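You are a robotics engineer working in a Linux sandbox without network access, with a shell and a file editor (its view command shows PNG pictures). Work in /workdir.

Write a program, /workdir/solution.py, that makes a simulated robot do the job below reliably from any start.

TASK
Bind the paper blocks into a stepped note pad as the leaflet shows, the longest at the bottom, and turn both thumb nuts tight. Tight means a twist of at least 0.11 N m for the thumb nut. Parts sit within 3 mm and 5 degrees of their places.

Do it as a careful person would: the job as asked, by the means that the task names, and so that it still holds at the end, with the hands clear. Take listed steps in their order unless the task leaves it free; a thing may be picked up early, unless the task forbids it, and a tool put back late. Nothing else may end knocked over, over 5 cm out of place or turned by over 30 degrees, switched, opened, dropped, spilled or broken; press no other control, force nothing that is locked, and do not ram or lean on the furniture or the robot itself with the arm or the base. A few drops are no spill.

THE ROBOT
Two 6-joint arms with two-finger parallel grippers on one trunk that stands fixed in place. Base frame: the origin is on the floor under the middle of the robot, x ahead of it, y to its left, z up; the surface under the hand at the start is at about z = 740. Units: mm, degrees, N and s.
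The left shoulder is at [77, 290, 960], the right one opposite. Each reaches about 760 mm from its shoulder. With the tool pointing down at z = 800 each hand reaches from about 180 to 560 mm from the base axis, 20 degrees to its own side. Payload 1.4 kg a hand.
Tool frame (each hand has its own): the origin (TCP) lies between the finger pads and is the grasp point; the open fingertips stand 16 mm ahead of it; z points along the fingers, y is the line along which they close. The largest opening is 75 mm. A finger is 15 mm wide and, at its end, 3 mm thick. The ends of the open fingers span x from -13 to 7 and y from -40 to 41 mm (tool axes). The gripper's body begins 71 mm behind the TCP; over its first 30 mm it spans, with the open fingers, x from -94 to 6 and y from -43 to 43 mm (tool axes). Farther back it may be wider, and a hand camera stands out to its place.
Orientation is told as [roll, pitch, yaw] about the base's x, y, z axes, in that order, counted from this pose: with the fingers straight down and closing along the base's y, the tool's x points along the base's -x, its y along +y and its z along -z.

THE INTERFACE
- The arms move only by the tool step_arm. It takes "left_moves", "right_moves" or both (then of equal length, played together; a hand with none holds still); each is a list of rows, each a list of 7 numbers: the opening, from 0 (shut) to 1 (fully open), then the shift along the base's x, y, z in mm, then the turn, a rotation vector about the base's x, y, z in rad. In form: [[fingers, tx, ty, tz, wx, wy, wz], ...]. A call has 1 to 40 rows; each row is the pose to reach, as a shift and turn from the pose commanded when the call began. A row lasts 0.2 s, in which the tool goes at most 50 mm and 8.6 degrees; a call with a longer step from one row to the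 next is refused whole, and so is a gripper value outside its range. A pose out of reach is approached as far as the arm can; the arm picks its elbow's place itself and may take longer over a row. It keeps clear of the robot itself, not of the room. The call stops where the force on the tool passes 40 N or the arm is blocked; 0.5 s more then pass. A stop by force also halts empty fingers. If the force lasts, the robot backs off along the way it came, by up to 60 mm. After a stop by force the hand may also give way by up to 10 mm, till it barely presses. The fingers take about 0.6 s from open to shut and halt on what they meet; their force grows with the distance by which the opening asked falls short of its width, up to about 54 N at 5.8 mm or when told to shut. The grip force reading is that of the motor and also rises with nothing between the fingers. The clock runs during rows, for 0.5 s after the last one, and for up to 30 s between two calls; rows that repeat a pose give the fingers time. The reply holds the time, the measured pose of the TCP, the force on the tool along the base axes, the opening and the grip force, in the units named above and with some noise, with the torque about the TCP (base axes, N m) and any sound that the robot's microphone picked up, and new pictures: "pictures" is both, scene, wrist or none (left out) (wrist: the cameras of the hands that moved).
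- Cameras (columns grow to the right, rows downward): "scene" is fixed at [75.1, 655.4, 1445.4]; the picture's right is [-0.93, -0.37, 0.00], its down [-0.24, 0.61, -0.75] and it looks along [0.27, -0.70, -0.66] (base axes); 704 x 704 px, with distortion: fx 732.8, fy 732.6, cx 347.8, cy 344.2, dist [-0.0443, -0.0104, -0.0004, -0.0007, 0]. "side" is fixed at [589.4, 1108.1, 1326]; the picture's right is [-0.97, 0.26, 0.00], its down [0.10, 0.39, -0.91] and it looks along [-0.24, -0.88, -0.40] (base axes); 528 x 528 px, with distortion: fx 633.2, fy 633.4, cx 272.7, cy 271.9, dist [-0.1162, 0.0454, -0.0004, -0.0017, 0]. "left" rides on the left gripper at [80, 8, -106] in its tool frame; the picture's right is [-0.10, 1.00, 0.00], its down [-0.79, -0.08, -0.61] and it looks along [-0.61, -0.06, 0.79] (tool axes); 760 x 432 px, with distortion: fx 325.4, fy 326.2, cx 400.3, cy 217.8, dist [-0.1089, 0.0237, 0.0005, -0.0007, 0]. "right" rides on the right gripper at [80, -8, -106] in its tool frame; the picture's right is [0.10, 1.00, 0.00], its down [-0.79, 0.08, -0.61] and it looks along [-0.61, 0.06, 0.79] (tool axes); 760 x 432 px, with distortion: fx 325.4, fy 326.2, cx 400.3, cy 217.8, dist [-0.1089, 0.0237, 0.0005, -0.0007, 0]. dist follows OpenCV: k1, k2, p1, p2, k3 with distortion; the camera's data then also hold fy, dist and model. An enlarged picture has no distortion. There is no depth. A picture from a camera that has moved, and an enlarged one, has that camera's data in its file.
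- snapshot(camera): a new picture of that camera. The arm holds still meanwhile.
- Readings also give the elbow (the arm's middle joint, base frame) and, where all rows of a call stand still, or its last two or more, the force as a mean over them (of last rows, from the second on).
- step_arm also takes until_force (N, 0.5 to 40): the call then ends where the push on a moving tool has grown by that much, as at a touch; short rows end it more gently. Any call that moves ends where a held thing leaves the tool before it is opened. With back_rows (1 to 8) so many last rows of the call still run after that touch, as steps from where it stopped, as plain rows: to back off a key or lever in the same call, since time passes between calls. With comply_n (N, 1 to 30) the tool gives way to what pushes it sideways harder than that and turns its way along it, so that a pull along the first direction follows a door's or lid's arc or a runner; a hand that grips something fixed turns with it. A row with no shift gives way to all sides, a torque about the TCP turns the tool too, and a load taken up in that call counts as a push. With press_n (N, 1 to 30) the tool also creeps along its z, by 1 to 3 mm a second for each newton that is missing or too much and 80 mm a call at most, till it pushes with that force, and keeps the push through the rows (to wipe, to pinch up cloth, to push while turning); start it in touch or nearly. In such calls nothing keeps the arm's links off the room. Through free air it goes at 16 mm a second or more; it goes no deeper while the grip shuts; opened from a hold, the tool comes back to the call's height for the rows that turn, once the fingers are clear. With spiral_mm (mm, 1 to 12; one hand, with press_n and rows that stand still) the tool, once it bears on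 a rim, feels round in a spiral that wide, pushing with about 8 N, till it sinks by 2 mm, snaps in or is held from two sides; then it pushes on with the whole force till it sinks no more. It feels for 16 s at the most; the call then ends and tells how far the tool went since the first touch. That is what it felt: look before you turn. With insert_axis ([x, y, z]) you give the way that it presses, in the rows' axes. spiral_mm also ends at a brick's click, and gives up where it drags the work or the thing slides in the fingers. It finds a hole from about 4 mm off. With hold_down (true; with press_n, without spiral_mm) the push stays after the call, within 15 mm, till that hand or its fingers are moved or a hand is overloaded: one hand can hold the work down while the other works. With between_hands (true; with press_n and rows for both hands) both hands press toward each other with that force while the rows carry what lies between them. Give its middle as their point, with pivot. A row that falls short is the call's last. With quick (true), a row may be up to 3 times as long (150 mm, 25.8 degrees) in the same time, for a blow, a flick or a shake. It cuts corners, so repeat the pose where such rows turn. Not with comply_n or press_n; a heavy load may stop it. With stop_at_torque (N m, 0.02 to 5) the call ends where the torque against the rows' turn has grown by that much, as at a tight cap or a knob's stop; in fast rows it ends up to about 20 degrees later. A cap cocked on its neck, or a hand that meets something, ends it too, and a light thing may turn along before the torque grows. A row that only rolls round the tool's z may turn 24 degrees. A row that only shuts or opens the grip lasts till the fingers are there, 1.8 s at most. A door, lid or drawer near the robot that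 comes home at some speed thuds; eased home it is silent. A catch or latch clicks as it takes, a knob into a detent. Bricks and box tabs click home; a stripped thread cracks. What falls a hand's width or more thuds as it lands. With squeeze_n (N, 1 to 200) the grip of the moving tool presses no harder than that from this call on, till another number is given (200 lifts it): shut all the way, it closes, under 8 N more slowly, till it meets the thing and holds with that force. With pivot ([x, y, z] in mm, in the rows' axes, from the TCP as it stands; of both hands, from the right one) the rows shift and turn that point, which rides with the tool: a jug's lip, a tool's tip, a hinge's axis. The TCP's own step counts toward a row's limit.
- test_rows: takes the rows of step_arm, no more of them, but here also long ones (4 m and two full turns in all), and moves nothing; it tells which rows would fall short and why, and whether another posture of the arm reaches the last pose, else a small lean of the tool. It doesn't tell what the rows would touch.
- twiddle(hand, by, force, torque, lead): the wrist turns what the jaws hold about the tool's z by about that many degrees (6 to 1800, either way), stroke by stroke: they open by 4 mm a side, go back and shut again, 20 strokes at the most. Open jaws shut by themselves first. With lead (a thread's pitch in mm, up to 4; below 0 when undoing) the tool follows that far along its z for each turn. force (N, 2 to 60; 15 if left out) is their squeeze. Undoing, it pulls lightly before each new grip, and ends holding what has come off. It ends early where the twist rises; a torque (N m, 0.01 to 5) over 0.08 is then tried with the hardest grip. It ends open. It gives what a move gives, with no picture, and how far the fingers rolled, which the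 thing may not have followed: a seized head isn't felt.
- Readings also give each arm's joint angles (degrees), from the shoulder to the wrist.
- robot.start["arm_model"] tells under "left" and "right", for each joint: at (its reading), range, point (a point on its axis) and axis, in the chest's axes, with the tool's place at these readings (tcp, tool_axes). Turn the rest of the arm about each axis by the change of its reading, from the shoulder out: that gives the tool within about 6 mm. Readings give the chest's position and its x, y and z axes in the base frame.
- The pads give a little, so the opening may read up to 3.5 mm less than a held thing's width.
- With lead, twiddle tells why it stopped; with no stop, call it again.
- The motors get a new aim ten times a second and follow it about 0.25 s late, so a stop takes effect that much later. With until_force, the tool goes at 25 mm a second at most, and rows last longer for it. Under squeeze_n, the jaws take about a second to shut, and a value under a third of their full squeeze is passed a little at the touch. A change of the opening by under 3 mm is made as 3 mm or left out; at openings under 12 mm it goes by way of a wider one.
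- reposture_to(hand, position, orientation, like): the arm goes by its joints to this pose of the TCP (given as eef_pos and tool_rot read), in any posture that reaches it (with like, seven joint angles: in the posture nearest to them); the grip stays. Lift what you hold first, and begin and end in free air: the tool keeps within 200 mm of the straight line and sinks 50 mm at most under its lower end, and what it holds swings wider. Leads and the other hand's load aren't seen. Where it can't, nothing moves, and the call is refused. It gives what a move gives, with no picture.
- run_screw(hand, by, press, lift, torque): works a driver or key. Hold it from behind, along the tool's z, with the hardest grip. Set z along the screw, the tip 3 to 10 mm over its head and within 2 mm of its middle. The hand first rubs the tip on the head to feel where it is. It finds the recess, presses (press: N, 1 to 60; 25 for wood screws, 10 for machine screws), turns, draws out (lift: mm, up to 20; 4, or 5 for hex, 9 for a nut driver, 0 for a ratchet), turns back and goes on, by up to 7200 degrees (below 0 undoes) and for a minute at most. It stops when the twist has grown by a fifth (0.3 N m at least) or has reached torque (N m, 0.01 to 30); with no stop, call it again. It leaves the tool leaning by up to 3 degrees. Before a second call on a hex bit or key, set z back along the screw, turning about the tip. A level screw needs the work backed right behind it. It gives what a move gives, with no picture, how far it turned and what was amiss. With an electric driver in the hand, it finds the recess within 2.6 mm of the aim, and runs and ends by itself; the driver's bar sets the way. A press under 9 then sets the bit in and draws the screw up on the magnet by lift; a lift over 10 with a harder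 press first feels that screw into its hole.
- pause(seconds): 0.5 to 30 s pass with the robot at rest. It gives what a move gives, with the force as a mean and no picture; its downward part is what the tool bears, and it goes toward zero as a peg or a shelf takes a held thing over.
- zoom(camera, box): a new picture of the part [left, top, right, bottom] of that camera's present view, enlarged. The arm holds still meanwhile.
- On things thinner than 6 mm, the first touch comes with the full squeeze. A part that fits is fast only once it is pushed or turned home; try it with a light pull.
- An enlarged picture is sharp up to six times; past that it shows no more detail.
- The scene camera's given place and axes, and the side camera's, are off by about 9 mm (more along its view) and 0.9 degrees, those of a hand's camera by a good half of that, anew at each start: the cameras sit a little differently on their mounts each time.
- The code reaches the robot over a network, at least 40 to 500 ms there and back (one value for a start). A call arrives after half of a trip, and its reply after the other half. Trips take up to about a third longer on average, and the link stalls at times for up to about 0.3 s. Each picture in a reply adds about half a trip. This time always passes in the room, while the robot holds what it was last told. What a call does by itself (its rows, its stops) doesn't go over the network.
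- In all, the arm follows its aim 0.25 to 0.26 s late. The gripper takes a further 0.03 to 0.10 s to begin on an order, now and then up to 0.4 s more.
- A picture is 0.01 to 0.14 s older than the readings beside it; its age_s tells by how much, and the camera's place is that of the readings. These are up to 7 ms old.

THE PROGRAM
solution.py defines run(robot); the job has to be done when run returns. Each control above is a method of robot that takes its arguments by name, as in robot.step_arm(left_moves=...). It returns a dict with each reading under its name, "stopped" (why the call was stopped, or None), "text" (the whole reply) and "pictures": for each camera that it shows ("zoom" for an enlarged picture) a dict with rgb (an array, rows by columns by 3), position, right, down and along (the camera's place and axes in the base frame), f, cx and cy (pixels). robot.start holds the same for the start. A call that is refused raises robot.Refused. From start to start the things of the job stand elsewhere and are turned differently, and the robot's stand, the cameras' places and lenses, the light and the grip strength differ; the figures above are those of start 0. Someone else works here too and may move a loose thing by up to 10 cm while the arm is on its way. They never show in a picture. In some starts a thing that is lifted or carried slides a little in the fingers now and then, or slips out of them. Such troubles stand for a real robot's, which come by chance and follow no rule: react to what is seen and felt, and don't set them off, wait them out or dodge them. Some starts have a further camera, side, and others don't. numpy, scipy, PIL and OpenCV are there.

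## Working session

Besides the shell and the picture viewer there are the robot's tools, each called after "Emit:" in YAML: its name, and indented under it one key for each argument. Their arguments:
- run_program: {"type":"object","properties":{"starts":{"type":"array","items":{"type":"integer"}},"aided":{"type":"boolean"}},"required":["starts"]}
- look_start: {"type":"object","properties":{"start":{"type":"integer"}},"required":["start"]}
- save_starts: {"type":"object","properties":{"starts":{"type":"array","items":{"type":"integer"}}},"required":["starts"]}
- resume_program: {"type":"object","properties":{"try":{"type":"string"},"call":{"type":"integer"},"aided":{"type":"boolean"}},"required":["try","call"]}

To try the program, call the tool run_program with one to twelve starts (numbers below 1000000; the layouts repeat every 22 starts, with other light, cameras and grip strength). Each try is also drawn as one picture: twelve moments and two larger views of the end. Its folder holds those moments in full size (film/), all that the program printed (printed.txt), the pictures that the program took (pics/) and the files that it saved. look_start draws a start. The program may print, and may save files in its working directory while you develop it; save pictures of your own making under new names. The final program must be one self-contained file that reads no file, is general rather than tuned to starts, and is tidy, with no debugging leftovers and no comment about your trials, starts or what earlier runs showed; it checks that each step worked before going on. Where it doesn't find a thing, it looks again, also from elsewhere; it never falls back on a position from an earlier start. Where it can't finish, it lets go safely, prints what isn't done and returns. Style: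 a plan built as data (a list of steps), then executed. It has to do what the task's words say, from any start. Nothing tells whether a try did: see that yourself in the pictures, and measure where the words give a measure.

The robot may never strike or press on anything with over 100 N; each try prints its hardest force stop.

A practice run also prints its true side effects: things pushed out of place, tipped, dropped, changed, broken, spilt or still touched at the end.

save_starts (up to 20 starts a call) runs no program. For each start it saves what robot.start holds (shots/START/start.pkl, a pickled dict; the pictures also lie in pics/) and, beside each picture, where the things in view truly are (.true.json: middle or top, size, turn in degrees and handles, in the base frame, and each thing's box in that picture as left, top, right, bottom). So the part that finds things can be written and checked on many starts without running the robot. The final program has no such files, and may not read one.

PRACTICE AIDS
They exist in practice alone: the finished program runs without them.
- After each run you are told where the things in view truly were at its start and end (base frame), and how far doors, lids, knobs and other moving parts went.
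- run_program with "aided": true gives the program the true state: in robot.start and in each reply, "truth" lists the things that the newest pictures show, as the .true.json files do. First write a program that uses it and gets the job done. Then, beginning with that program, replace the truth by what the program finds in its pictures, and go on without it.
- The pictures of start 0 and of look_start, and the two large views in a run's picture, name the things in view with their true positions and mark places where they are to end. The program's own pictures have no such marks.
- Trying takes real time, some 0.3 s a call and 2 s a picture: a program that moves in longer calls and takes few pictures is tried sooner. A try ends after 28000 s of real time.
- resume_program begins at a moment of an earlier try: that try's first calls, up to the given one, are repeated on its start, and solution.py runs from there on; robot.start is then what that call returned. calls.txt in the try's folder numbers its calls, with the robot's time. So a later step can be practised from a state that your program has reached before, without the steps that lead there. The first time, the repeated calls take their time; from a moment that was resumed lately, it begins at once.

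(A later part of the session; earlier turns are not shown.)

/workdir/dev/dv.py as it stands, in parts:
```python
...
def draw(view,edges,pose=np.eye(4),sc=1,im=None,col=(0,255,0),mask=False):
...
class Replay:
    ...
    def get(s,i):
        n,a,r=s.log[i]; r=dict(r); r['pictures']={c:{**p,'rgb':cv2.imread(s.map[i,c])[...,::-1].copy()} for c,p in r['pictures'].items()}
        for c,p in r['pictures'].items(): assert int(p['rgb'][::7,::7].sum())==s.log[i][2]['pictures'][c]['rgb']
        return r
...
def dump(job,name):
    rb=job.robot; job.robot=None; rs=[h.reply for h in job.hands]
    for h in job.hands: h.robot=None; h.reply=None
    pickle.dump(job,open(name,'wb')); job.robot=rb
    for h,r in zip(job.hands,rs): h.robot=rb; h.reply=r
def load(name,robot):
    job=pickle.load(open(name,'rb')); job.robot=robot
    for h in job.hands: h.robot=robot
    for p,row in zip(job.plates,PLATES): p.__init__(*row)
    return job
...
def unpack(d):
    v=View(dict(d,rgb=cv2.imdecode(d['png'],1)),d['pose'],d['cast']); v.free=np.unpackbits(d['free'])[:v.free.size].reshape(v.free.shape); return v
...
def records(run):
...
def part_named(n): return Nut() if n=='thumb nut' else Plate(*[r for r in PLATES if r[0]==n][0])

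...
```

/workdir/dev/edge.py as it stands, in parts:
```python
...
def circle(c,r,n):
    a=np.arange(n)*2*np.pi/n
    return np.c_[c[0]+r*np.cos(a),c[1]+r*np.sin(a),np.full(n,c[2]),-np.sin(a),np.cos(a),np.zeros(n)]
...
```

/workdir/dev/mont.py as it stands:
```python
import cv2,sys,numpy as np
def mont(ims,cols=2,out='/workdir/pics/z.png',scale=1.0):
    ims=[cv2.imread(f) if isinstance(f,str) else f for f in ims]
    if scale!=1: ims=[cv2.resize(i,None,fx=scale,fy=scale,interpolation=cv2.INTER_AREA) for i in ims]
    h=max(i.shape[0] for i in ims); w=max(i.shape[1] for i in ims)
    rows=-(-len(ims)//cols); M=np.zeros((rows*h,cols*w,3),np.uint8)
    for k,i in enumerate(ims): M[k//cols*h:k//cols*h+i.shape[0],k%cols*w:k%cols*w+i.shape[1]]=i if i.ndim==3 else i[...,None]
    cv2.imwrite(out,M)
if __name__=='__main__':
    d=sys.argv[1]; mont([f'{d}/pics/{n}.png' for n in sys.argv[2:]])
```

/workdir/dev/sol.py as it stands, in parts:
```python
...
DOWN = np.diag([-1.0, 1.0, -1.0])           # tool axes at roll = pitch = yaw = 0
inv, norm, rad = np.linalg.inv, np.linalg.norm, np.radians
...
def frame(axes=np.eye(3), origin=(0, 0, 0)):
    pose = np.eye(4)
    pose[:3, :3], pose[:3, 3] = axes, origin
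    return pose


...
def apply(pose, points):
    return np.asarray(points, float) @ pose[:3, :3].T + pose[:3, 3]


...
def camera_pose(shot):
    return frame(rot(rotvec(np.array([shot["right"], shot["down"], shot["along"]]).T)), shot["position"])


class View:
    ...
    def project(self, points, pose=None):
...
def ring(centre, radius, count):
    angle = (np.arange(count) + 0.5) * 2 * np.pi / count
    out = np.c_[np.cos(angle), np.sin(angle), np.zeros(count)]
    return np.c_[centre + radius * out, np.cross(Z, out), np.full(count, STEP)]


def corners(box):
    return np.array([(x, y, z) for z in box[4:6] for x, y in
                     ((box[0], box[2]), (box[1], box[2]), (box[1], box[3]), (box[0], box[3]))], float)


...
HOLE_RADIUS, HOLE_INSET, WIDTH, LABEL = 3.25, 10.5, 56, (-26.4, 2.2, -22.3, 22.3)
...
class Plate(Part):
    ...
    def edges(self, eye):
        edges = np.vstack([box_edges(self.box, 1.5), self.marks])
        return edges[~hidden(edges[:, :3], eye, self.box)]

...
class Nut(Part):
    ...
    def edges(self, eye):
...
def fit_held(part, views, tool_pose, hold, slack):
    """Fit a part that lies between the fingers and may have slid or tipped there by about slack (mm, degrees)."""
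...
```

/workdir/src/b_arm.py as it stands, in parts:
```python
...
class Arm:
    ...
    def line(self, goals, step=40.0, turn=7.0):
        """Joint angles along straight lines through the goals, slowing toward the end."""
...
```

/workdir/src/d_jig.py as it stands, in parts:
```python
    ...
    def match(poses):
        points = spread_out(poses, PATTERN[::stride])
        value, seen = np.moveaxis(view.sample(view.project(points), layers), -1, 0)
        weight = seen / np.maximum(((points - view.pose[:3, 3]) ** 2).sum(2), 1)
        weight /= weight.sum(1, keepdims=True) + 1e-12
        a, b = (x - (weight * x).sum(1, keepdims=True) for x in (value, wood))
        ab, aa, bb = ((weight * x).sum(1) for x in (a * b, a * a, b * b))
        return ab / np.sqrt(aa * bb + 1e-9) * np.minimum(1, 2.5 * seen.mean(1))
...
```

View /workdir/pics/z.png

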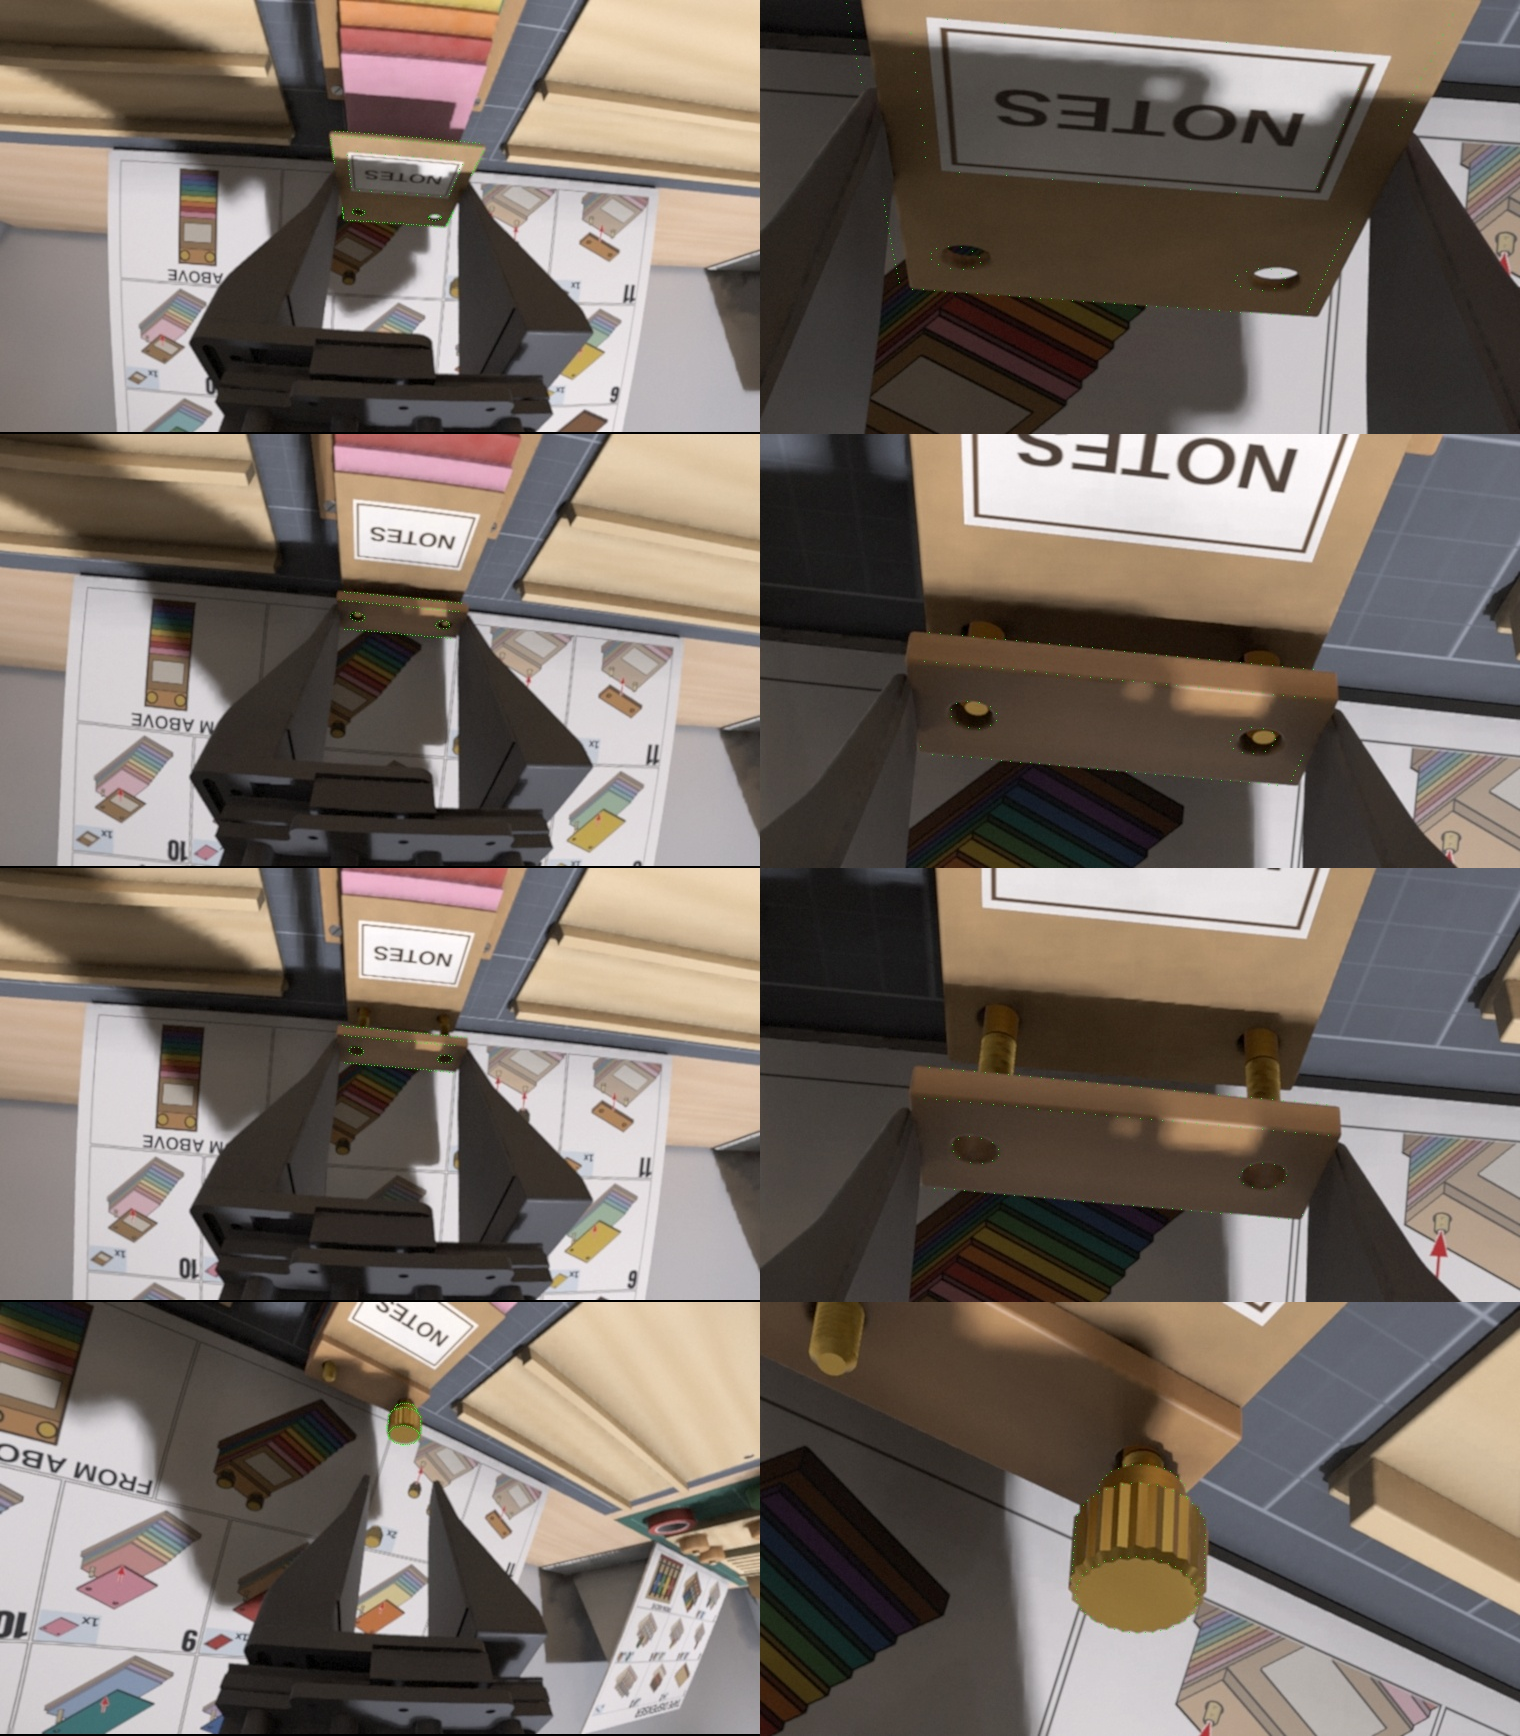

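```bash
cd /workdir; grep -B2 -E "inspect #(79|89|90|91|92|93|101|102|127) " runs/038_start13/log.txt | cut -c1-200; cat > dev/q1.py <<'E'
from dv import *
for d in sorted(glob.glob('/workdir/runs/038_*')):
    R=Replay(os.path.basename(d)); last=None; out=[]; ages=[]
    for n,a,r in R.log:
        if n=='snapshot': last=list(r['pictures'].values())[0]; ages.append(last.get('age_s'))
        if n=='zoom' and last is not None:
            z=r['pictures']['zoom']; out.append(norm(np.array(z['position'])-last['position']))
        if n=='step_arm': last=None
    out=np.array(out); print(os.path.basename(d),len(out),np.percentile(out,[50,75,90,97,100]),ages[:3])
print(R.log[-1][2].keys()); print([ (r.keys(),r['text']) for n,a,r in R.log if n=='zoom'][0])
E
cd dev; python3 q1.py
```

```text
grip  front  right 55.50 27.00 [-4.   0.  -4.5]
  creep   [ 0.6 -0.8 -0.  -0.1  0.  -0.1]
inspect #79 front  0.66 0.48 slip [ 1.  -0.2 -0.3  0.2 -0.2  0.3] at [61.5 -1.3 61.5  0.4 -0.5  0. ]
--
grip  bindin right 55.20 24.00 [-2.5  0.   0.7]
  creep   [ 0.1  0.   0.2  0.  -0.1  0.1]
inspect #89 bindin 0.64 0.64 slip [ 3.   0.1 -1.9 -0.4 -0.7 -0.3] at [61.8 -0.6 58.1 -0.2 -0.6 -0.1]
  creep   [ 0.1  0.2  0.1 -0.  -0.1 -0. ]
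inspect #90 bindin 0.52 0.68 slip [-0.9  0.1  0.6 -0.   0.7  0. ] at [58.1 -1.1 53.6  0.1 -0.1 -0. ]
  creep   [-0.3 -0.4  0.2 -0.1 -0.1 -0. ]
inspect #91 bindin 0.53 0.65 slip [ 2.9 -0.2 -2.  -0.  -1.7 -0. ] at [62.7 -0.2 39.8 -0.5 -1.   0.2]
  creep   [ 0.4  0.   0.1 -0.1  0.  -0. ]
inspect #92 bindin 0.57 0.73 slip [-3.9 -0.   2.8 -0.   2.6  0.1] at [55.2 -0.9 55.9  0.6  1.9  0.3]
  creep   [-0.3 -0.4 -0.9 -0.   0.1  0. ]
inspect #93 bindin 0.53 0.54 slip [ 0.6  0.2  0.   0.2 -0.1  0.3] at [59.3  0.8 42.9  0.4  2.5  0.6]
--
inspect #100 bindin 0.52 0.68 slip [-0.6  0.1  0.5  0.2  0.9 -0.2] at [59.   0.9 44.   0.3 -0.4  0.4]
  creep   [ 0.3 -0.1  0.3 -0.  -0.1 -0. ]
inspect #101 bindin 0.53 0.64 slip [ 3.3 -0.1 -2.3 -0.1 -2.1 -0.1] at [61.9 -0.7 50.1  0.4 -3.  -0.1]
  creep   [-0.2 -0.1  0.6 -0.  -0.1  0.1]
inspect #102 bindin 0.54 0.77 slip [-3.4  0.1  2.7 -0.1  2.5  0. ] at [55.6  0.  45.9 -0.6  1.   0. ]
--
inspect #126 thumb  0.69 0.71 slip [ 0.1 -0.2  0.3 -0.9 -0.  -0. ] at [60.4 19.6 51.4 -0.4 -1.7 40.1]
  creep   [ 0.9 -1.4  0.4  0.1 -0.1 -0. ]
inspect #127 thumb  0.69 0.54 slip [ 0.6 -0.6  0.1 -0.  -1.6 -0. ] at [58.7 19.1 51.7  0.2 -1.7 40. ]
038_start0 111 [0.   0.1  0.14 0.24 0.6 ] [0.084, 0.087, 0.116]
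038_start1 114 [0.   0.1  0.22 0.65 1.28] [0.047, 0.026, 0.039]
038_start12 100 [0.   0.1  0.45 0.65 0.71] [0.029, 0.035, 0.034]
038_start13 96 [0.1  0.15 0.46 0.75 1.49] [0.124, 0.118, 0.134]
038_start14 59 [0.   0.1  0.14 0.23 0.33] [0.112, 0.103, 0.111]
038_start18 114 [0.   0.1  0.35 1.03 1.45] [0.027, 0.025, 0.049]
038_start2 113 [0.   0.1  0.22 0.44 1.36] [0.025, 0.039, 0.023]
038_start21 103 [0.   0.1  0.24 0.36 1.64] [0.116, 0.1, 0.104]
038_start4 26 [0.1  0.14 0.23 0.24 0.24] [0.02, 0.047, 0.042]
038_start5 105 [0.   0.14 0.37 0.67 1.29] [0.085, 0.093, 0.092]
038_start7 101 [0.   0.14 0.35 0.65 1.05] [0.036, 0.018, 0.044]
038_start8 63 [0.   0.1  0.14 0.22 0.3 ] [0.081, 0.086, 0.082]
dict_keys(['stopped', 'text', 'time', 'left_eef_pos', 'left_tool_rot', 'left_wrist_force', 'left_torque', 'left_opening', 'left_finger_force', 'left_joint angles', 'left_elbow', 'right_eef_pos', 'right_tool_rot', 'right_wrist_force', 'right_torque', 'right_opening', 'right_finger_force', 'right_joint angles', 'right_elbow', "right joints allow a turn about the tool's z of", 'chest position', 'chest axes', 'truth', 'pictures'])
(dict_keys(['stopped', 'text', '2.40 times; it has an f, cx and cy of its own', 'truth', 'pictures']), '2.40 times; it has an f, cx and cy of its own')
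```

```bash
cd /workdir; cat > dev/q1.py <<'E'
from dv import *
rows=[]
for d in sorted(glob.glob('/workdir/runs/038_*')):
    R=Replay(os.path.basename(d)); L=R.log
    for i,(n,a,r) in enumerate(L):
        if n=='zoom' and L[i-1][0]=='snapshot' and L[i-2][0]=='step_arm':
            h=a['camera']; sn=L[i-1][2]['pictures'][h]; z=r['pictures']['zoom']; m=L[i-2][2]
            turn=Rotation.from_euler("xyz", m[h+"_tool_rot"], degrees=True).as_matrix(); P=frame(turn@DOWN,m[h+'_eef_pos'])
            s0=R.start; t0=Rotation.from_euler("xyz", s0[h+"_tool_rot"], degrees=True).as_matrix(); M=inv(frame(t0@DOWN,s0[h+'_eef_pos']))@camera_pose(s0['pictures'][h])
            p0=(P@M)[:3,3]; a1=np.array(sn['position'])-p0; a2=np.array(z['position'])-sn['position']
            k=L[i-2][1]; mv=k.get(h+'_moves')
            rows.append((norm(a1),norm(a2),'comply_n' in k))
            if norm(a2)>0.8: print(os.path.basename(d),i,a1,a2,len(mv) if mv else None,[x for x in k if 'moves' not in x],m['time'],L[i+1][2].get('time') if isinstance(L[i+1][2],dict) else None)
rows=np.array(rows)
for c in (0,1):
    r=rows[rows[:,2]==c]; print(c,len(r),np.percentile(r[:,0],[50,75,90,97,100]),np.percentile(r[:,1],[50,75,90,97,100]),np.corrcoef(r[:,0],r[:,1])[0,1])
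    for lo,hi in ((0,.25),(.25,.5),(.5,9)):
        q=r[(r[:,0]>=lo)&(r[:,0]<hi)]; print('   ',lo,len(q),np.percentile(q[:,1],[50,75,90,97,100]))
E
cd dev; python3 q1.py
```

```text
038_start1 329 [ 0.6  -0.34  0.1 ] [ 0.4  0.6 -0.9] 15 ['pictures', 'comply_n'] 546.1 549.0
038_start1 377 [-0.91 -1.58 -0.63] [ 0.5  1.  -0.1] 4 ['pictures', 'comply_n'] 621.3 625.2Traceback (most recent call last):
  File "/workdir/dev/q1.py", line 13, in <module>
    if norm(a2)>0.8: print(os.path.basename(d),i,a1,a2,len(mv) if mv else None,[x for x in k if 'moves' not in x],m['time'],L[i+1][2].get('time') if isinstance(L[i+1][2],dict) else None)
                                                                                                                                                                ~^^^^^
IndexError: list index out of range
```

```bash
cd /workdir/dev; sed -i "s/,L\[i+1\]\[2\].get('time') if isinstance(L\[i+1\]\[2\],dict) else None//" q1.py; python3 q1.py
```

```text
038_start1 329 [ 0.6  -0.34  0.1 ] [ 0.4  0.6 -0.9] 15 ['pictures', 'comply_n'] 546.1
038_start1 377 [-0.91 -1.58 -0.63] [ 0.5  1.  -0.1] 4 ['pictures', 'comply_n'] 621.3
038_start1 721 [0.75 0.39 0.64] [ 1.2 -0.4 -0.2] 9 ['pictures'] 1379.6
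038_start13 62 [-0.36  0.22  0.36] [ 0.6  0.5 -0.2] 5 ['pictures'] 110.3
038_start13 280 [ 1.14 -0.49 -0.12] [-1.   1.1 -0.1] 10 ['pictures'] 418.9
038_start13 312 [ 0.42 -0.01  0.07] [ 0.4 -0.5  0.5] 5 ['pictures'] 462.8
038_start18 27 [ 0.3  -0.25  0.4 ] [-0.3 -0.9  0.4] 11 ['pictures'] 59.6
038_start18 341 [-1.48  0.28  0.74] [ 0.1  0.8 -0.2] 10 ['pictures'] 520.6
038_start18 365 [0.43 0.58 0.9 ] [-0.6 -0.5 -0.6] 13 ['pictures', 'comply_n'] 558.9
038_start18 381 [-0.74 -0.45  0.24] [ 0.9 -0.1  0.3] 9 ['pictures'] 584.8
038_start18 496 [ 1.21 -1.71  0.6 ] [-0.9  1.1 -0.3] 4 ['pictures'] 837.8
038_start2 517 [0.03 1.85 0.24] [ 0.4 -1.3  0. ] 6 ['pictures'] 922.0
038_start21 244 [0.05 0.03 0.24] [-0.8 -1.   0.2] 12 ['pictures'] 381.1
038_start21 301 [-0.15  0.77 -0.24] [-1.3 -0.6 -0.8] 18 ['pictures'] 473.2
038_start5 78 [ 0.59 -0.28  0.07] [ 0.6 -0.7 -0.9] 11 ['pictures'] 129.8
038_start5 350 [-0.02  0.73 -1.08] [-0.4 -0.7 -0.6] 4 ['pictures'] 532.4
038_start5 456 [ 0.06  0.16 -0.22] [-0.5 -0.6 -0.4] 6 ['pictures', 'comply_n'] 785.0
038_start7 149 [ 0.1  -0.42 -0.42] [0.5 0.9 0. ] 15 ['pictures', 'comply_n'] 233.2
038_start7 167 [-0.32  0.24  0.35] [-0.7  0.4 -0.4] 14 ['pictures'] 264.9
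038_start7 438 [-0.17  0.23 -0.35] [ 0.1  0.3 -1. ] 4 ['pictures'] 715.4
0 638 [0.57 0.78 1.06 1.45 2.18] [0.   0.1  0.21 0.65 1.64] 0.21675712018963875
    0 48 [0.   0.1  0.14 0.64 1.3 ]
    0.25 200 [0.   0.1  0.14 0.38 1.05]
    0.5 390 [0.   0.1  0.3  0.76 1.64]
1 329 [0.54 0.73 1.   1.61 2.23] [0.   0.1  0.14 0.51 1.15] 0.2981827257378486
    0 32 [0.  0.  0.1 0.1 0.1]
    0.25 114 [0.   0.1  0.1  0.14 0.88]
    0.5 183 [0.   0.1  0.22 0.65 1.15]
```

```bash
cd /workdir/dev; cat > q2.py <<'E'
from dv import *
recs={r[1]:r for r in records('038_start13')}
ims=[]
for n in (91,92,101,103):
    d,n,tag,name,vs,pose,a=recs[n]; p=part_named(name); v=unpack(vs[1])
    im=draw(v,p.edges(apply(inv(pose),v.pose[:3,3])),pose,sc=2)
    px=v.project(apply(pose,corners(p.box))); x0,y0=(2*(px.min(0)-25)).astype(int).clip(0); x1,y1=(2*(px.max(0)+25)).astype(int)
    ims.append(im[y0:y1,x0:x1])
mont(ims,cols=2)
E
python3 q2.py
```

```text
(no output)
```

View /workdir/pics/z.png

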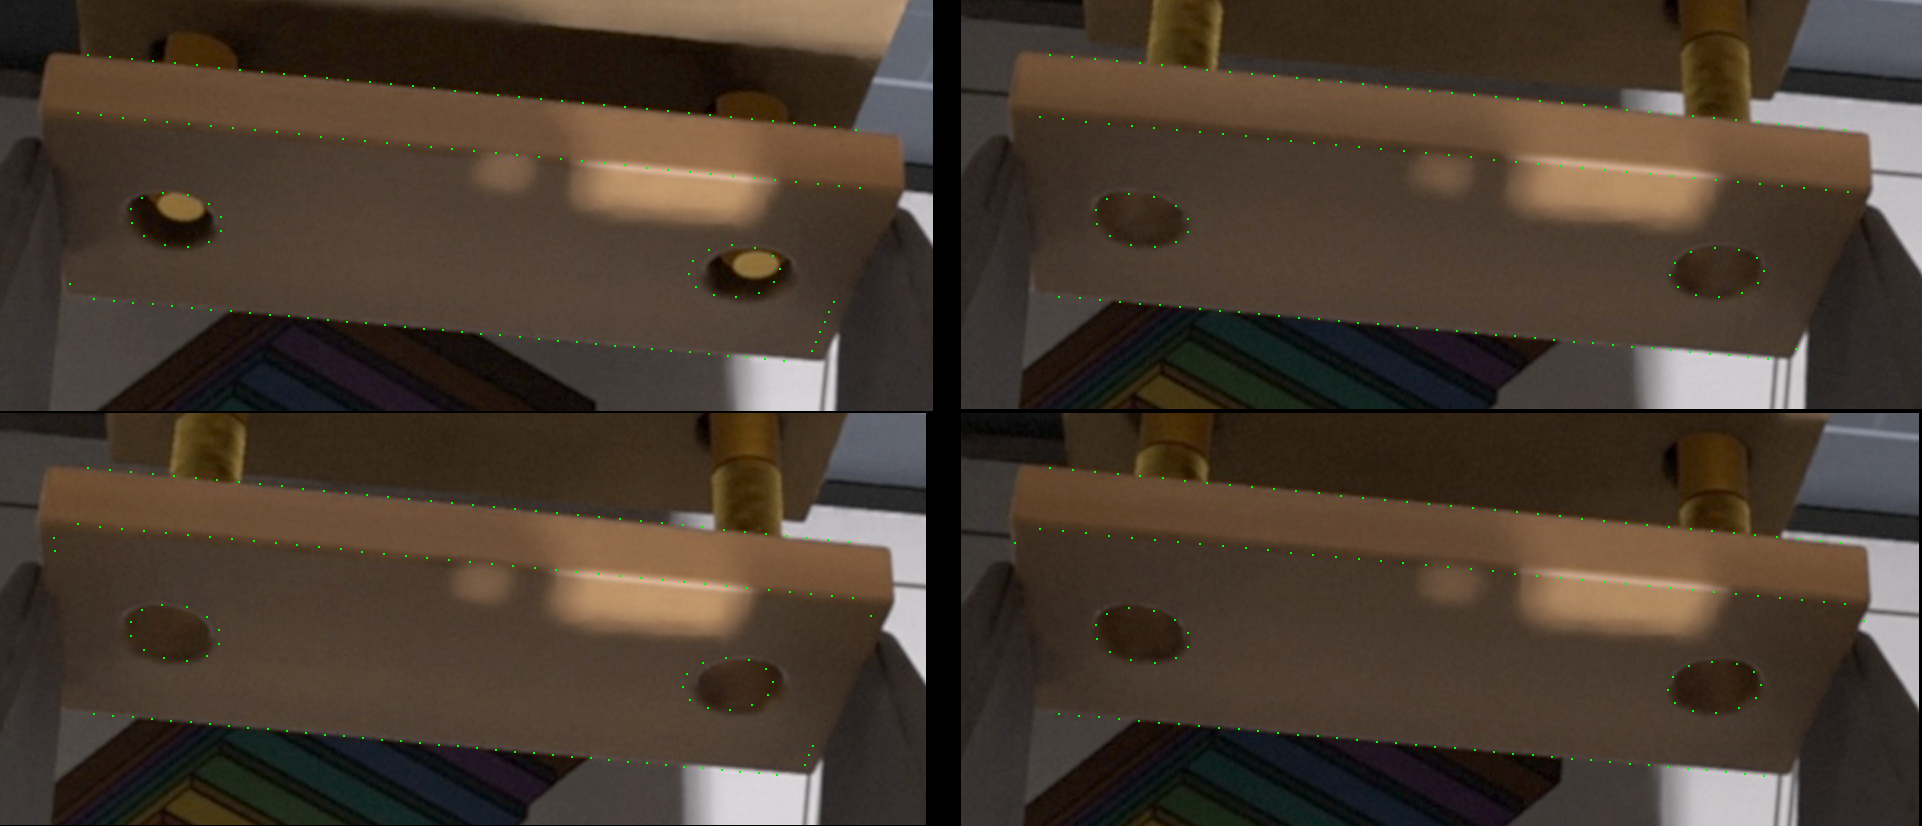

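```bash
cd /workdir/dev; cat > q3.py <<'E'
from dv import *
import re
def sequences(run,names):
    out=[]
    for d in sorted(glob.glob(f'/workdir/runs/{run}*')):
        if not os.path.exists(d+'/views.pkl'): continue
        recs={}
        f=open(d+'/views.pkl','rb')
        try:
            while 1:
                r=pickle.load(f); recs[r[0]]=r
        except EOFError: pass
        job=pickle.load(open(sorted(glob.glob(d+'/job*.pkl'))[-1],'rb')); mounts={h.name:h.mount for h in job.hands}
        down=None; seq=None
        for l in open(d+'/log.txt'):
            m=re.match(r'\s*(down|inspect) #(\d+)',l)
            if m and m[1]=='down': down=recs[int(m[2])]
            if l.startswith('grip'):
                hand='left' if ' left ' in l else 'right'
                seq=dict(run=os.path.basename(d),name=down[2],mount=mounts[hand],hold=mounts[hand]@inv(down[3][0]['pose'])@down[4],recs=[]); seq['hold'][1,3]=0
                if down[2] in names: out.append(seq)
            if m and m[1]=='inspect' and seq: seq['recs'].append(recs[int(m[2])])
    return out
if __name__=='__main__':
    S=sequences('038',['binding bar','front cover','thumb nut','teal paper block'])
    pickle.dump(S,open('/tmp/seq.pkl','wb')); print(len(S),sum(len(s['recs']) for s in S))
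E
python3 q3.py; cat > q4.py <<'E'
from dv import *
S=pickle.load(open('/tmp/seq.pkl','rb')); name=sys.argv[1]; N=int(sys.argv[2])
allj=[]
for s in S:
    if not s['name'].startswith(name): continue
    p=part_named(s['name']); hold=s['hold'].copy(); line=[]
    if N and len(p.spots): p.marks=np.vstack([ring(spot,HOLE_RADIUS,N) for spot in p.spots]+[p.marks[24:]])
    for r in s['recs']:
        views=[unpack(v) for v in r[3]]; tp=views[0].pose@inv(s['mount'])
        pose,seen=fit_held(p,views,tp,hold,5)
        new=inv(tp)@pose; d=apply(inv(hold)@new,p.holes)-p.holes; allj.append(norm(d))
        line.append('#%d %.2f[%.1f %.1f]'%(r[0],seen,d[0],d[2])); hold=new
    print(s['run'][4:],' '.join(line))
print(np.percentile(allj,[50,75,90,95,100]))
E
python3 q4.py bind 0 > /tmp/a.txt & python3 q4.py bind 48 > /tmp/b.txt; wait; cat /tmp/a.txt /tmp/b.txt
```

```text
55 209
start0 #76 0.77[2.6 -0.5] #77 0.75[0.1 -0.0] #78 0.78[-0.3 0.1] #79 0.72[0.5 -0.3] #80 0.79[-0.2 0.1] #81 0.76[-0.0 -0.0] #82 0.80[-0.4 0.2] #83 0.73[1.1 -1.1] #84 0.78[-0.9 1.0] #85 0.74[0.2 -0.1] #86 0.81[-0.2 -0.1] #87 0.73[-0.2 0.3] #88 0.80[-0.0 0.0]
start1 #85 0.79[1.9 -0.5] #86 0.79[0.1 0.0] #87 0.78[0.7 -0.3] #88 0.80[-0.8 0.3] #89 0.77[0.9 -0.3] #90 0.79[0.3 -0.1] #91 0.61[-1.1 -0.2] #92 0.79[1.8 0.0] #93 0.77[-0.4 0.2] #94 0.80[-0.0 -0.0] #95 0.79[-0.3 0.1] #96 0.79[-0.1 0.1] #97 0.79[0.0 0.0] #98 0.75[0.6 -0.3]
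start1 #101 0.83[0.8 -0.2] #102 0.80[4.0 -1.3] #103 0.81[-2.7 1.0] #104 0.81[-0.0 -0.0] #105 0.80[-0.6 0.2] #106 0.81[0.5 -0.2] #107 0.71[-0.5 0.4]
start12 #35 0.83[0.5 1.2]
start12 #82 0.82[1.2 -0.3] #83 0.82[-0.1 -0.1] #84 0.75[1.5 -0.3]
start13 #89 0.68[1.4 -0.7] #90 0.68[0.5 -0.4] #91 0.62[2.2 -1.5] #92 0.74[-3.2 2.2] #93 0.56[0.7 -0.0] #94 0.74[-1.9 0.5]
start13 #98 0.78[1.0 -0.6] #99 0.70[0.3 -0.4] #100 0.69[-0.6 0.6] #101 0.64[4.0 -2.8] #102 0.76[-3.6 2.9] #103 0.72[-0.4 -0.2] #104 0.77[0.1 0.2] #105 0.70[0.0 0.0] #106 0.71[-0.1 0.1]
start18 #78 0.77[-0.1 -0.6] #79 0.80[-0.0 0.1] #80 0.79[-0.0 -0.0] #81 0.78[0.0 0.0] #82 0.79[0.0 0.0] #83 0.81[-0.0 -0.1] #84 0.79[0.0 0.2] #85 0.75[0.3 -0.3] #86 0.80[-0.4 0.1] #87 0.79[-0.2 0.2] #88 0.80[0.2 -0.2] #89 0.77[0.1 0.1] #90 0.80[-0.1 -0.0] #91 0.76[0.3 -0.3]
start18 #94 0.76[-0.4 -0.3] #95 0.78[0.4 -0.3] #96 0.62[-0.8 -0.4]
start2 #92 0.81[1.1 -0.7] #93 0.80[0.0 0.2] #94 0.79[-0.0 0.0]
start21 #87 0.71[-0.8 1.4] #88 0.74[0.3 -0.0] #89 0.75[-0.0 -0.0]
start5 #86 0.77[-0.5 0.3] #87 0.79[0.3 0.0] #88 0.77[0.2 0.1]
start7 #83 0.81[0.3 0.4] #84 0.80[0.1 0.0] #85 0.82[-0.3 -0.3]
[0.49 1.12 2.   2.93 4.84]
start0 #76 0.74[2.2 -0.3] #77 0.72[0.1 0.0] #78 0.76[0.2 -0.2] #79 0.70[-0.4 0.3] #80 0.74[-0.0 0.0] #81 0.74[0.3 -0.2] #82 0.76[-0.4 0.2] #83 0.69[-0.1 -0.4] #84 0.75[0.3 0.3] #85 0.72[0.4 -0.2] #86 0.76[-0.9 0.3] #87 0.69[0.2 0.1] #88 0.75[-0.2 0.1]
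start1 #85 0.76[1.0 -0.1] #86 0.76[0.1 -0.0] #87 0.75[-0.2 0.1] #88 0.77[-0.1 0.0] #89 0.75[0.5 -0.2] #90 0.78[0.0 -0.0] #91 0.61[-0.8 -0.4] #92 0.77[0.2 0.6] #93 0.76[0.6 -0.2] #94 0.77[-0.3 0.1] #95 0.78[0.2 -0.1] #96 0.77[-0.1 0.0] #97 0.77[-0.5 0.2] #98 0.76[-0.3 0.0]
start1 #101 0.80[-0.0 0.1] #102 0.73[3.0 -1.0] #103 0.78[-2.2 0.8] #104 0.80[-0.2 -0.0] #105 0.80[-0.4 0.1] #106 0.79[0.1 -0.0] #107 0.69[-0.0 0.2]
start12 #35 0.78[0.6 1.0]
start12 #82 0.79[1.3 -0.3] #83 0.79[0.0 -0.2] #84 0.74[0.3 0.1]
start13 #89 0.70[0.7 -0.2] #90 0.69[-0.4 0.2] #91 0.70[1.2 -0.7] #92 0.73[-0.5 0.2] #93 0.55[0.6 -0.0] #94 0.69[-1.7 0.4]
start13 #98 0.71[0.7 -0.4] #99 0.69[-0.7 0.4] #100 0.67[0.6 -0.3] #101 0.63[-0.1 0.1] #102 0.70[0.2 -0.1] #103 0.71[-0.5 -0.1] #104 0.75[0.3 0.1] #105 0.68[-0.0 0.1] #106 0.66[-0.1 0.1]
start18 #78 0.73[-0.1 -0.6] #79 0.74[-0.0 0.1] #80 0.75[-0.0 -0.0] #81 0.73[0.1 0.1] #82 0.76[-0.1 -0.2] #83 0.80[0.1 0.0] #84 0.76[-0.1 -0.0] #85 0.72[0.4 -0.1] #86 0.75[-0.4 -0.0] #87 0.74[0.1 0.2] #88 0.76[-0.1 -0.2] #89 0.74[0.2 0.2] #90 0.75[-0.1 -0.1] #91 0.71[0.3 -0.3]
start18 #94 0.74[-0.2 -0.5] #95 0.74[0.4 -0.3] #96 0.62[-1.6 0.1]
start2 #92 0.76[1.1 -0.7] #93 0.75[-0.1 0.2] #94 0.75[0.1 -0.1]
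start21 #87 0.66[-1.3 1.1] #88 0.70[-0.1 -0.2] #89 0.71[0.5 0.2]
start5 #86 0.74[-0.3 0.4] #87 0.76[0.1 -0.1] #88 0.75[-0.1 -0.0]
start7 #83 0.75[-0.4 0.1] #84 0.76[1.1 0.4] #85 0.78[-0.9 -0.5]
[0.48 0.68 1.3  1.78 3.24]
```

```bash
cd /workdir; for s in 0 18 1; do grep -v -E "creep|sides|^stroke   15" runs/038_start$s/log.txt | awk '/== 11/{f=1} /== 12/{f=0} f' | cut -c1-170; done
```

```text
== 11 put the binding bar on the posts  call 268 t 588  
identify #74 bindin True share 0.64 col 0.93 marks 0.58 [-162.6   25.8    0.6] 155.87 0.61
  down #75 bindin 0.81 [-0.5  0.3  0.4] 0.70
grip  bindin right 55.20 27.00 [-2.5  0.   0.7]
inspect #76 bindin 0.55 0.75 slip [ 2.6 -0.  -0.5 -0.3 -0.4  0.7] at [61.2  1.9 59.8 -0.2 -0.5  1.1]
inspect #77 bindin 0.55 0.76 slip [-0.2 -0.1  0.1 -0.1 -0.2 -0.2] at [59.9 -0.6 54.   0.  -0.5 -0.3]
inspect #78 bindin 0.64 0.79 slip [-0.2 -0.1 -0.   0.4 -0.1  0.7] at [59.8 -0.2 44.3 -0.1  0.2  0.3]
inspect #79 bindin 0.62 0.73 slip [ 0.6  0.1 -0.4 -0.1 -0.3 -0. ] at [59.7  0.  53.2  0.7 -1.2 -0.1]
inspect #80 bindin 0.63 0.78 slip [-0.8  0.   0.4  0.1  0.1  0. ] at [58.8  0.4 45.5 -0.   0.1 -0.2]
inspect #81 bindin 0.63 0.76 slip [-0.2 -0.2  0.1  0.1 -0.1  0. ] at [58.7  0.4 53.3  0.8 -0.5 -0. ]
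inspect #82 bindin 0.64 0.80 slip [-0.5  0.   0.3  0.2  0.1  0.4] at [59.6  0.  43.9  0.5  0.4  0.3]
inspect #83 bindin 0.64 0.74 slip [ 1.4 -0.2 -1.3 -0.3 -0.5 -0.4] at [59.7 -0.6 51.1  0.3 -1.4 -0.4]
inspect #84 bindin 0.62 0.78 slip [-0.8  0.3  1.   0.1  0.3  0. ] at [58.2  0.8 45.6 -0.4 -0.  -0.3]
inspect #85 bindin 0.64 0.74 slip [ 0.3 -0.  -0.2  0.1 -0.1  0.2] at [58.8  0.8 52.8  0.8 -0.8  0.2]
inspect #86 bindin 0.62 0.80 slip [-0.5 -0.2 -0.   0.1  0.   0.2] at [59.7  0.3 44.6  0.3  0.   0.3]
inspect #87 bindin 0.67 0.74 slip [-0.1  0.1  0.3 -0.2  0.1 -0.3] at [57.8 -0.2 54.5  0.8 -0.8 -0.3]
inspect #88 bindin 0.61 0.78 slip [ 0.1 -0.  -0.1  0.2 -0.1  0.2] at [60.2 -0.3 41.9  0.   0.2 -0.4]
seated #89 bindin 0.80 0.88 [-0.8 -0.9  0.1 -0.1  0.4 -0.6]
== 11 put the binding bar on the posts  call 279 t 561  
identify #76 bindin True share 0.78 col 0.86 marks 0.47 [-151.6  173.8    3.2] 12.66 8.44
  down #77 bindin 0.74 [-0.6  0.1  0.4] 0.70
grip  bindin left 21.00 36.00 [-0.  3.  2.]
inspect #78 bindin 0.65 0.77 slip [-0.1 -2.2 -0.5  0.1  0.4 -0.6] at [58.3 -1.  59.3 -0.   0.5 -0.4]
inspect #79 bindin 0.66 0.79 slip [-0.   0.4  0.1  0.1 -0.   0.1] at [58.2  1.9 53.4 -0.4 -0.8 -0. ]
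inspect #80 bindin 0.69 0.79 slip [-0.  -0.   0.  -0.1 -0.1  0.1] at [58.3  1.2 45.7 -0.   0.  -0.3]
inspect #81 bindin 0.65 0.77 slip [ 0.1  0.  -0.   0.   0.  -0.1] at [58.5  0.5 53.4 -0.3 -0.7 -0.4]
inspect #82 bindin 0.70 0.78 slip [-0.1 -0.2  0.  -0.1 -0.   0.1] at [58.   0.  45.7  0.   0.1 -0.3]
inspect #83 bindin 0.65 0.82 slip [ 0.   0.  -0.1  0.  -0.  -0. ] at [57.7  1.  53.1 -0.4 -1.   0.1]
inspect #84 bindin 0.70 0.80 slip [-0.   0.2  0.2 -0.  -0.1 -0. ] at [58.4  0.1 45.6  0.  -0.1  0.1]
inspect #85 bindin 0.65 0.76 slip [ 0.3 -0.3 -0.3  0.  -0.   0. ] at [57.8  0.5 53.2 -0.4 -0.9  0. ]
inspect #86 bindin 0.69 0.81 slip [-0.4 -0.1  0.1  0.   0.  -0. ] at [57.4  0.3 45.7  0.  -0.1 -0. ]
inspect #87 bindin 0.64 0.79 slip [-0.3  0.4  0.2  0.   0.3 -0.7] at [56.8  0.5 54.4 -0.5 -0.6 -1. ]
inspect #88 bindin 0.68 0.79 slip [ 0.2 -0.5 -0.2 -0.  -0.2  0.7] at [58.2 -0.7 44.7 -0.1  0.1 -0.2]
inspect #89 bindin 0.64 0.77 slip [ 0.2  0.3  0.1  0.  -0.1  0. ] at [56.9  0.8 52.7 -0.3 -0.6  0.1]
inspect #90 bindin 0.69 0.79 slip [-0.1  0.   0.  -0.1 -0.   0. ] at [58.2  0.3 45.8  0.   0.3  0.2]
!!   could not put the binding bar on the posts: the binding bar does not go onto the posts
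inspect #91 bindin 0.60 0.76 slip [ 0.3 -0.  -0.5 -0.2 -0.1  0.1] at [-2.4 97.6 24.4 -0.5 -0.3 -0.1]
identify #92 bindin True share 0.75 col 0.79 marks 0.40 [ -0.2 101.7   4. ] -0.11 0.07
  down #93 bindin 0.83 [-1.5  0.6 -0.3] 0.77
grip  bindin left 55.20 24.00 [-2.5  0.   0.7]
inspect #94 bindin 0.66 0.77 slip [-0.4  0.  -0.3  0.1  0.9 -0.3] at [58.7  0.3 58.9  0.2  1.3 -0.5]
inspect #95 bindin 0.53 0.77 slip [ 0.2 -0.  -0.2 -0.1 -0.4 -0.2] at [59.2  0.3 52.3 -0.8 -1.5  0. ]
inspect #96 bindin 0.54 0.59 slip [-1.2 -0.4 -0.2  0.3  0.3  0.2] at [58.4 -0.8 41.4  0.3 -0.7  0.2]
seated #97 bindin 0.79 0.87 [ 0.7  0.5  0.2  0.  -0.1  0.1]
== 11 put the binding bar on the posts  call 293 t 631  
identify #83 bindin True share 0.64 col 0.80 marks 0.66 [-132.3  -25.9    0.7] 126.50 0.23
  down #84 bindin 0.85 [-0.5  2.  -0.4] 0.38
grip  bindin right 55.00 36.00 [-2.5  0.   0.7]
inspect #85 bindin 0.68 0.79 slip [ 1.4 -0.3 -0.3 -0.4  0.5  1.2] at [60.9  1.8 60.7  0.   0.4  1.5]
inspect #86 bindin 0.67 0.79 slip [ 1.3  0.3 -0.4  0.2 -0.5  0.6] at [59.3 -0.2 51.7  0.8 -0.7  0.2]
inspect #87 bindin 0.68 0.79 slip [-1.4 -0.4  0.5  0.1  0.1  0.3] at [58.6  0.6 45.7  0.2  0.5  0.6]
inspect #88 bindin 0.69 0.80 slip [ 0.1 -0.1 -0.1  0.1 -0.1  0.3] at [59.   0.2 53.5  0.3 -0.4  0.3]
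inspect #89 bindin 0.68 0.77 slip [ 1.1  0.4 -0.4 -0.  -0.2 -0. ] at [61.3  1.9 43.7 -0.5  0.3  0.3]
inspect #90 bindin 0.68 0.80 slip [-0.5 -0.2  0.2  0.1  0.   0. ] at [57.3  0.  51.1  0.7 -0.6 -0.1]
inspect #91 bindin 0.68 0.60 slip [-1.1  0.2 -0.3 -0.1  0.4 -0.2] at [59.5  1.7 44.8 -0.2  0.8 -0.5]
inspect #92 bindin 0.66 0.80 slip [ 1.  -0.2  0.3  0.1 -0.5  0.2] at [59.5  0.6 52.3  0.7 -1.2  0.2]
inspect #93 bindin 0.66 0.77 slip [ 0.4  0.  -0.1  0.1 -0.   0.3] at [61.2  1.1 44.1  0.1 -0.2  0.4]
inspect #94 bindin 0.68 0.79 slip [-0.4  0.1  0.1 -0.1 -0.1 -0.2] at [57.4  0.  53.   0.2 -1.  -0.1]
inspect #95 bindin 0.66 0.80 slip [-0.3 -0.2  0.1  0.1  0.1  0.1] at [60.1  1.4 45.  -0.5  0.2  0. ]
inspect #96 bindin 0.67 0.79 slip [ 0.2  0.2 -0.1 -0.1 -0.1 -0.2] at [58.6  1.1 53.7  0.7 -0.9 -0. ]
inspect #97 bindin 0.68 0.79 slip [-0.2 -0.1  0.1 -0.   0.   0.1] at [59.6  1.6 45.5 -0.3  0.1 -0.1]
!!   could not put the binding bar on the posts: the binding bar does not go onto the posts
inspect #98 bindin 0.59 0.75 slip [ 0.3 -0.1 -0.2  0.1 -0.1  0.3] at [-9.8 99.5 23.  -0.   0.2  0.5]
identify #99 bindin True share 0.73 col 0.61 marks 0.33 [-12.1  99.6   4. ] -1.25 0.03
  down #100 bindin 0.76 [-0.   2.3 -0.2] 0.64
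grip  bindin left 55.20 36.00 [-2.5  0.   0.7]
inspect #101 bindin 0.74 0.82 slip [ 0.6 -0.2 -0.1  0.2  0.7 -0.5] at [59.9  0.7 59.3  0.5  0.4 -0.7]
inspect #102 bindin 0.71 0.80 slip [ 3.9  0.3 -1.2 -0.  -0.8 -0.1] at [63.   0.6 52.4 -0.3 -1.4 -0.3]
inspect #103 bindin 0.70 0.81 slip [-3.  -0.5  1.1 -0.   0.8 -0. ] at [56.2 -0.4 45.8  0.4  0.5 -0.7]
inspect #104 bindin 0.71 0.82 slip [ 0.   0.  -0.  -0.1 -0.1 -0.3] at [58.9 -0.7 53.3 -0.6 -1.1 -0.8]
inspect #105 bindin 0.69 0.81 slip [-0.7  0.2  0.3  0.   0.3  0.1] at [59.4 -0.9 44.9 -0.  -0.3 -0.7]
inspect #106 bindin 0.71 0.81 slip [-0.5  0.1  0.2 -0.1  0.1 -0.1] at [58.8  1.  54.8 -0.6 -0.9 -0. ]
inspect #107 bindin 0.68 0.70 slip [ 0.4 -0.2  0.2 -0.1 -0.2 -0.2] at [60.1  0.3 42.9  0.  -0.2 -0.2]
seated #108 bindin 0.75 0.70 [-0.1  0.4 -0.2 -0.1 -0.2 -0.1]
```

```bash
cd /workdir/dev; cat > q5.py <<'E'
import re,glob,numpy as np,cv2
pts={}
for f in sorted(glob.glob('/workdir/runs/03[2-9]*/log.txt')):
    prev=None
    for l in open(f):
        if l.startswith('grip'): hand='L' if ' left ' in l else 'R'; prev=None
        m=re.match(r'inspect #(\d+) (.{6}) (\S+) (\S+) slip \[(.*?)\] at \[(.*?)\]',l)
        if not m: continue
        at=np.array(m[6].split(),float); kind={'bindin':'bar','thumb ':'nut','front ':'cover'}.get(m[2],'block')
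        if kind=='nut': at[1]-=20*np.sign(at[1])
        if at[2]<47.5 and abs(at[0]-59)<6 and float(m[4])>0.6: pts.setdefault(kind,[]).append(at)
im=np.full((1000,1000,3),255,np.uint8)
for k,(kind,p) in enumerate(pts.items()):
    p=np.array(p); ox,oy=250+500*(k%2),250+500*(k//2)
    cv2.putText(im,kind+' %d'%len(p),(ox-230,oy-220),0,.7,(0,0,0))
    for r in (1,2,3): cv2.circle(im,(ox,oy),70*r,(200,200,200))
    for a in p:
        col=(0,160,0) if a[2]<43.8 else (0,160,255) if a[2]<45.2 else (0,0,255)
        cv2.circle(im,(int(ox+70*(a[0]-59)),int(oy-70*a[1])),4,col,-1)
    print(kind,np.histogram(p[:,2],np.arange(39,48,.5))[0],p[p[:,2]<43.8].mean(0),p[p[:,2]<43.8].std(0))
cv2.imwrite('/workdir/pics/z.png',im)
E
python3 q5.py
```

```text
block [ 1  3  7 11 22 18 11 13  9  6  4  6  3  0  0  1  0] [5.9051e+01 1.8000e-02 4.1724e+01 2.8000e-02 5.3900e-01 2.7000e-02] [0.38999872 0.52352268 1.00659028 0.49357472 0.30129554 0.22840972]
cover [0 0 1 0 4 2 0 2 2 1 0 0 0 0 0 0 0] [59.44166667  0.175      42.          0.23333333 -0.075      -0.125     ] [0.31479711 0.22032173 1.05751281 0.35433819 1.28395548 0.25860201]
bar [ 0  1  1  0  1  2  3  1  1  2  4  3  1 11  0  0  0] [ 5.99909091e+01  3.54545455e-01  4.19545455e+01 -1.90909091e-01
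 -7.27272727e-02  2.72727273e-02] [  1.13734503   0.63297801   1.13166301   0.64024789   0.65656255
 108.33332477]
nut [ 0  0  0  0  0  0  0  0  0  3 13  3  1  2  2  0  0] [58.7 -1.3 43.5 -0.7  0.9 43.4] [0. 0. 0. 0. 0. 0.]
```

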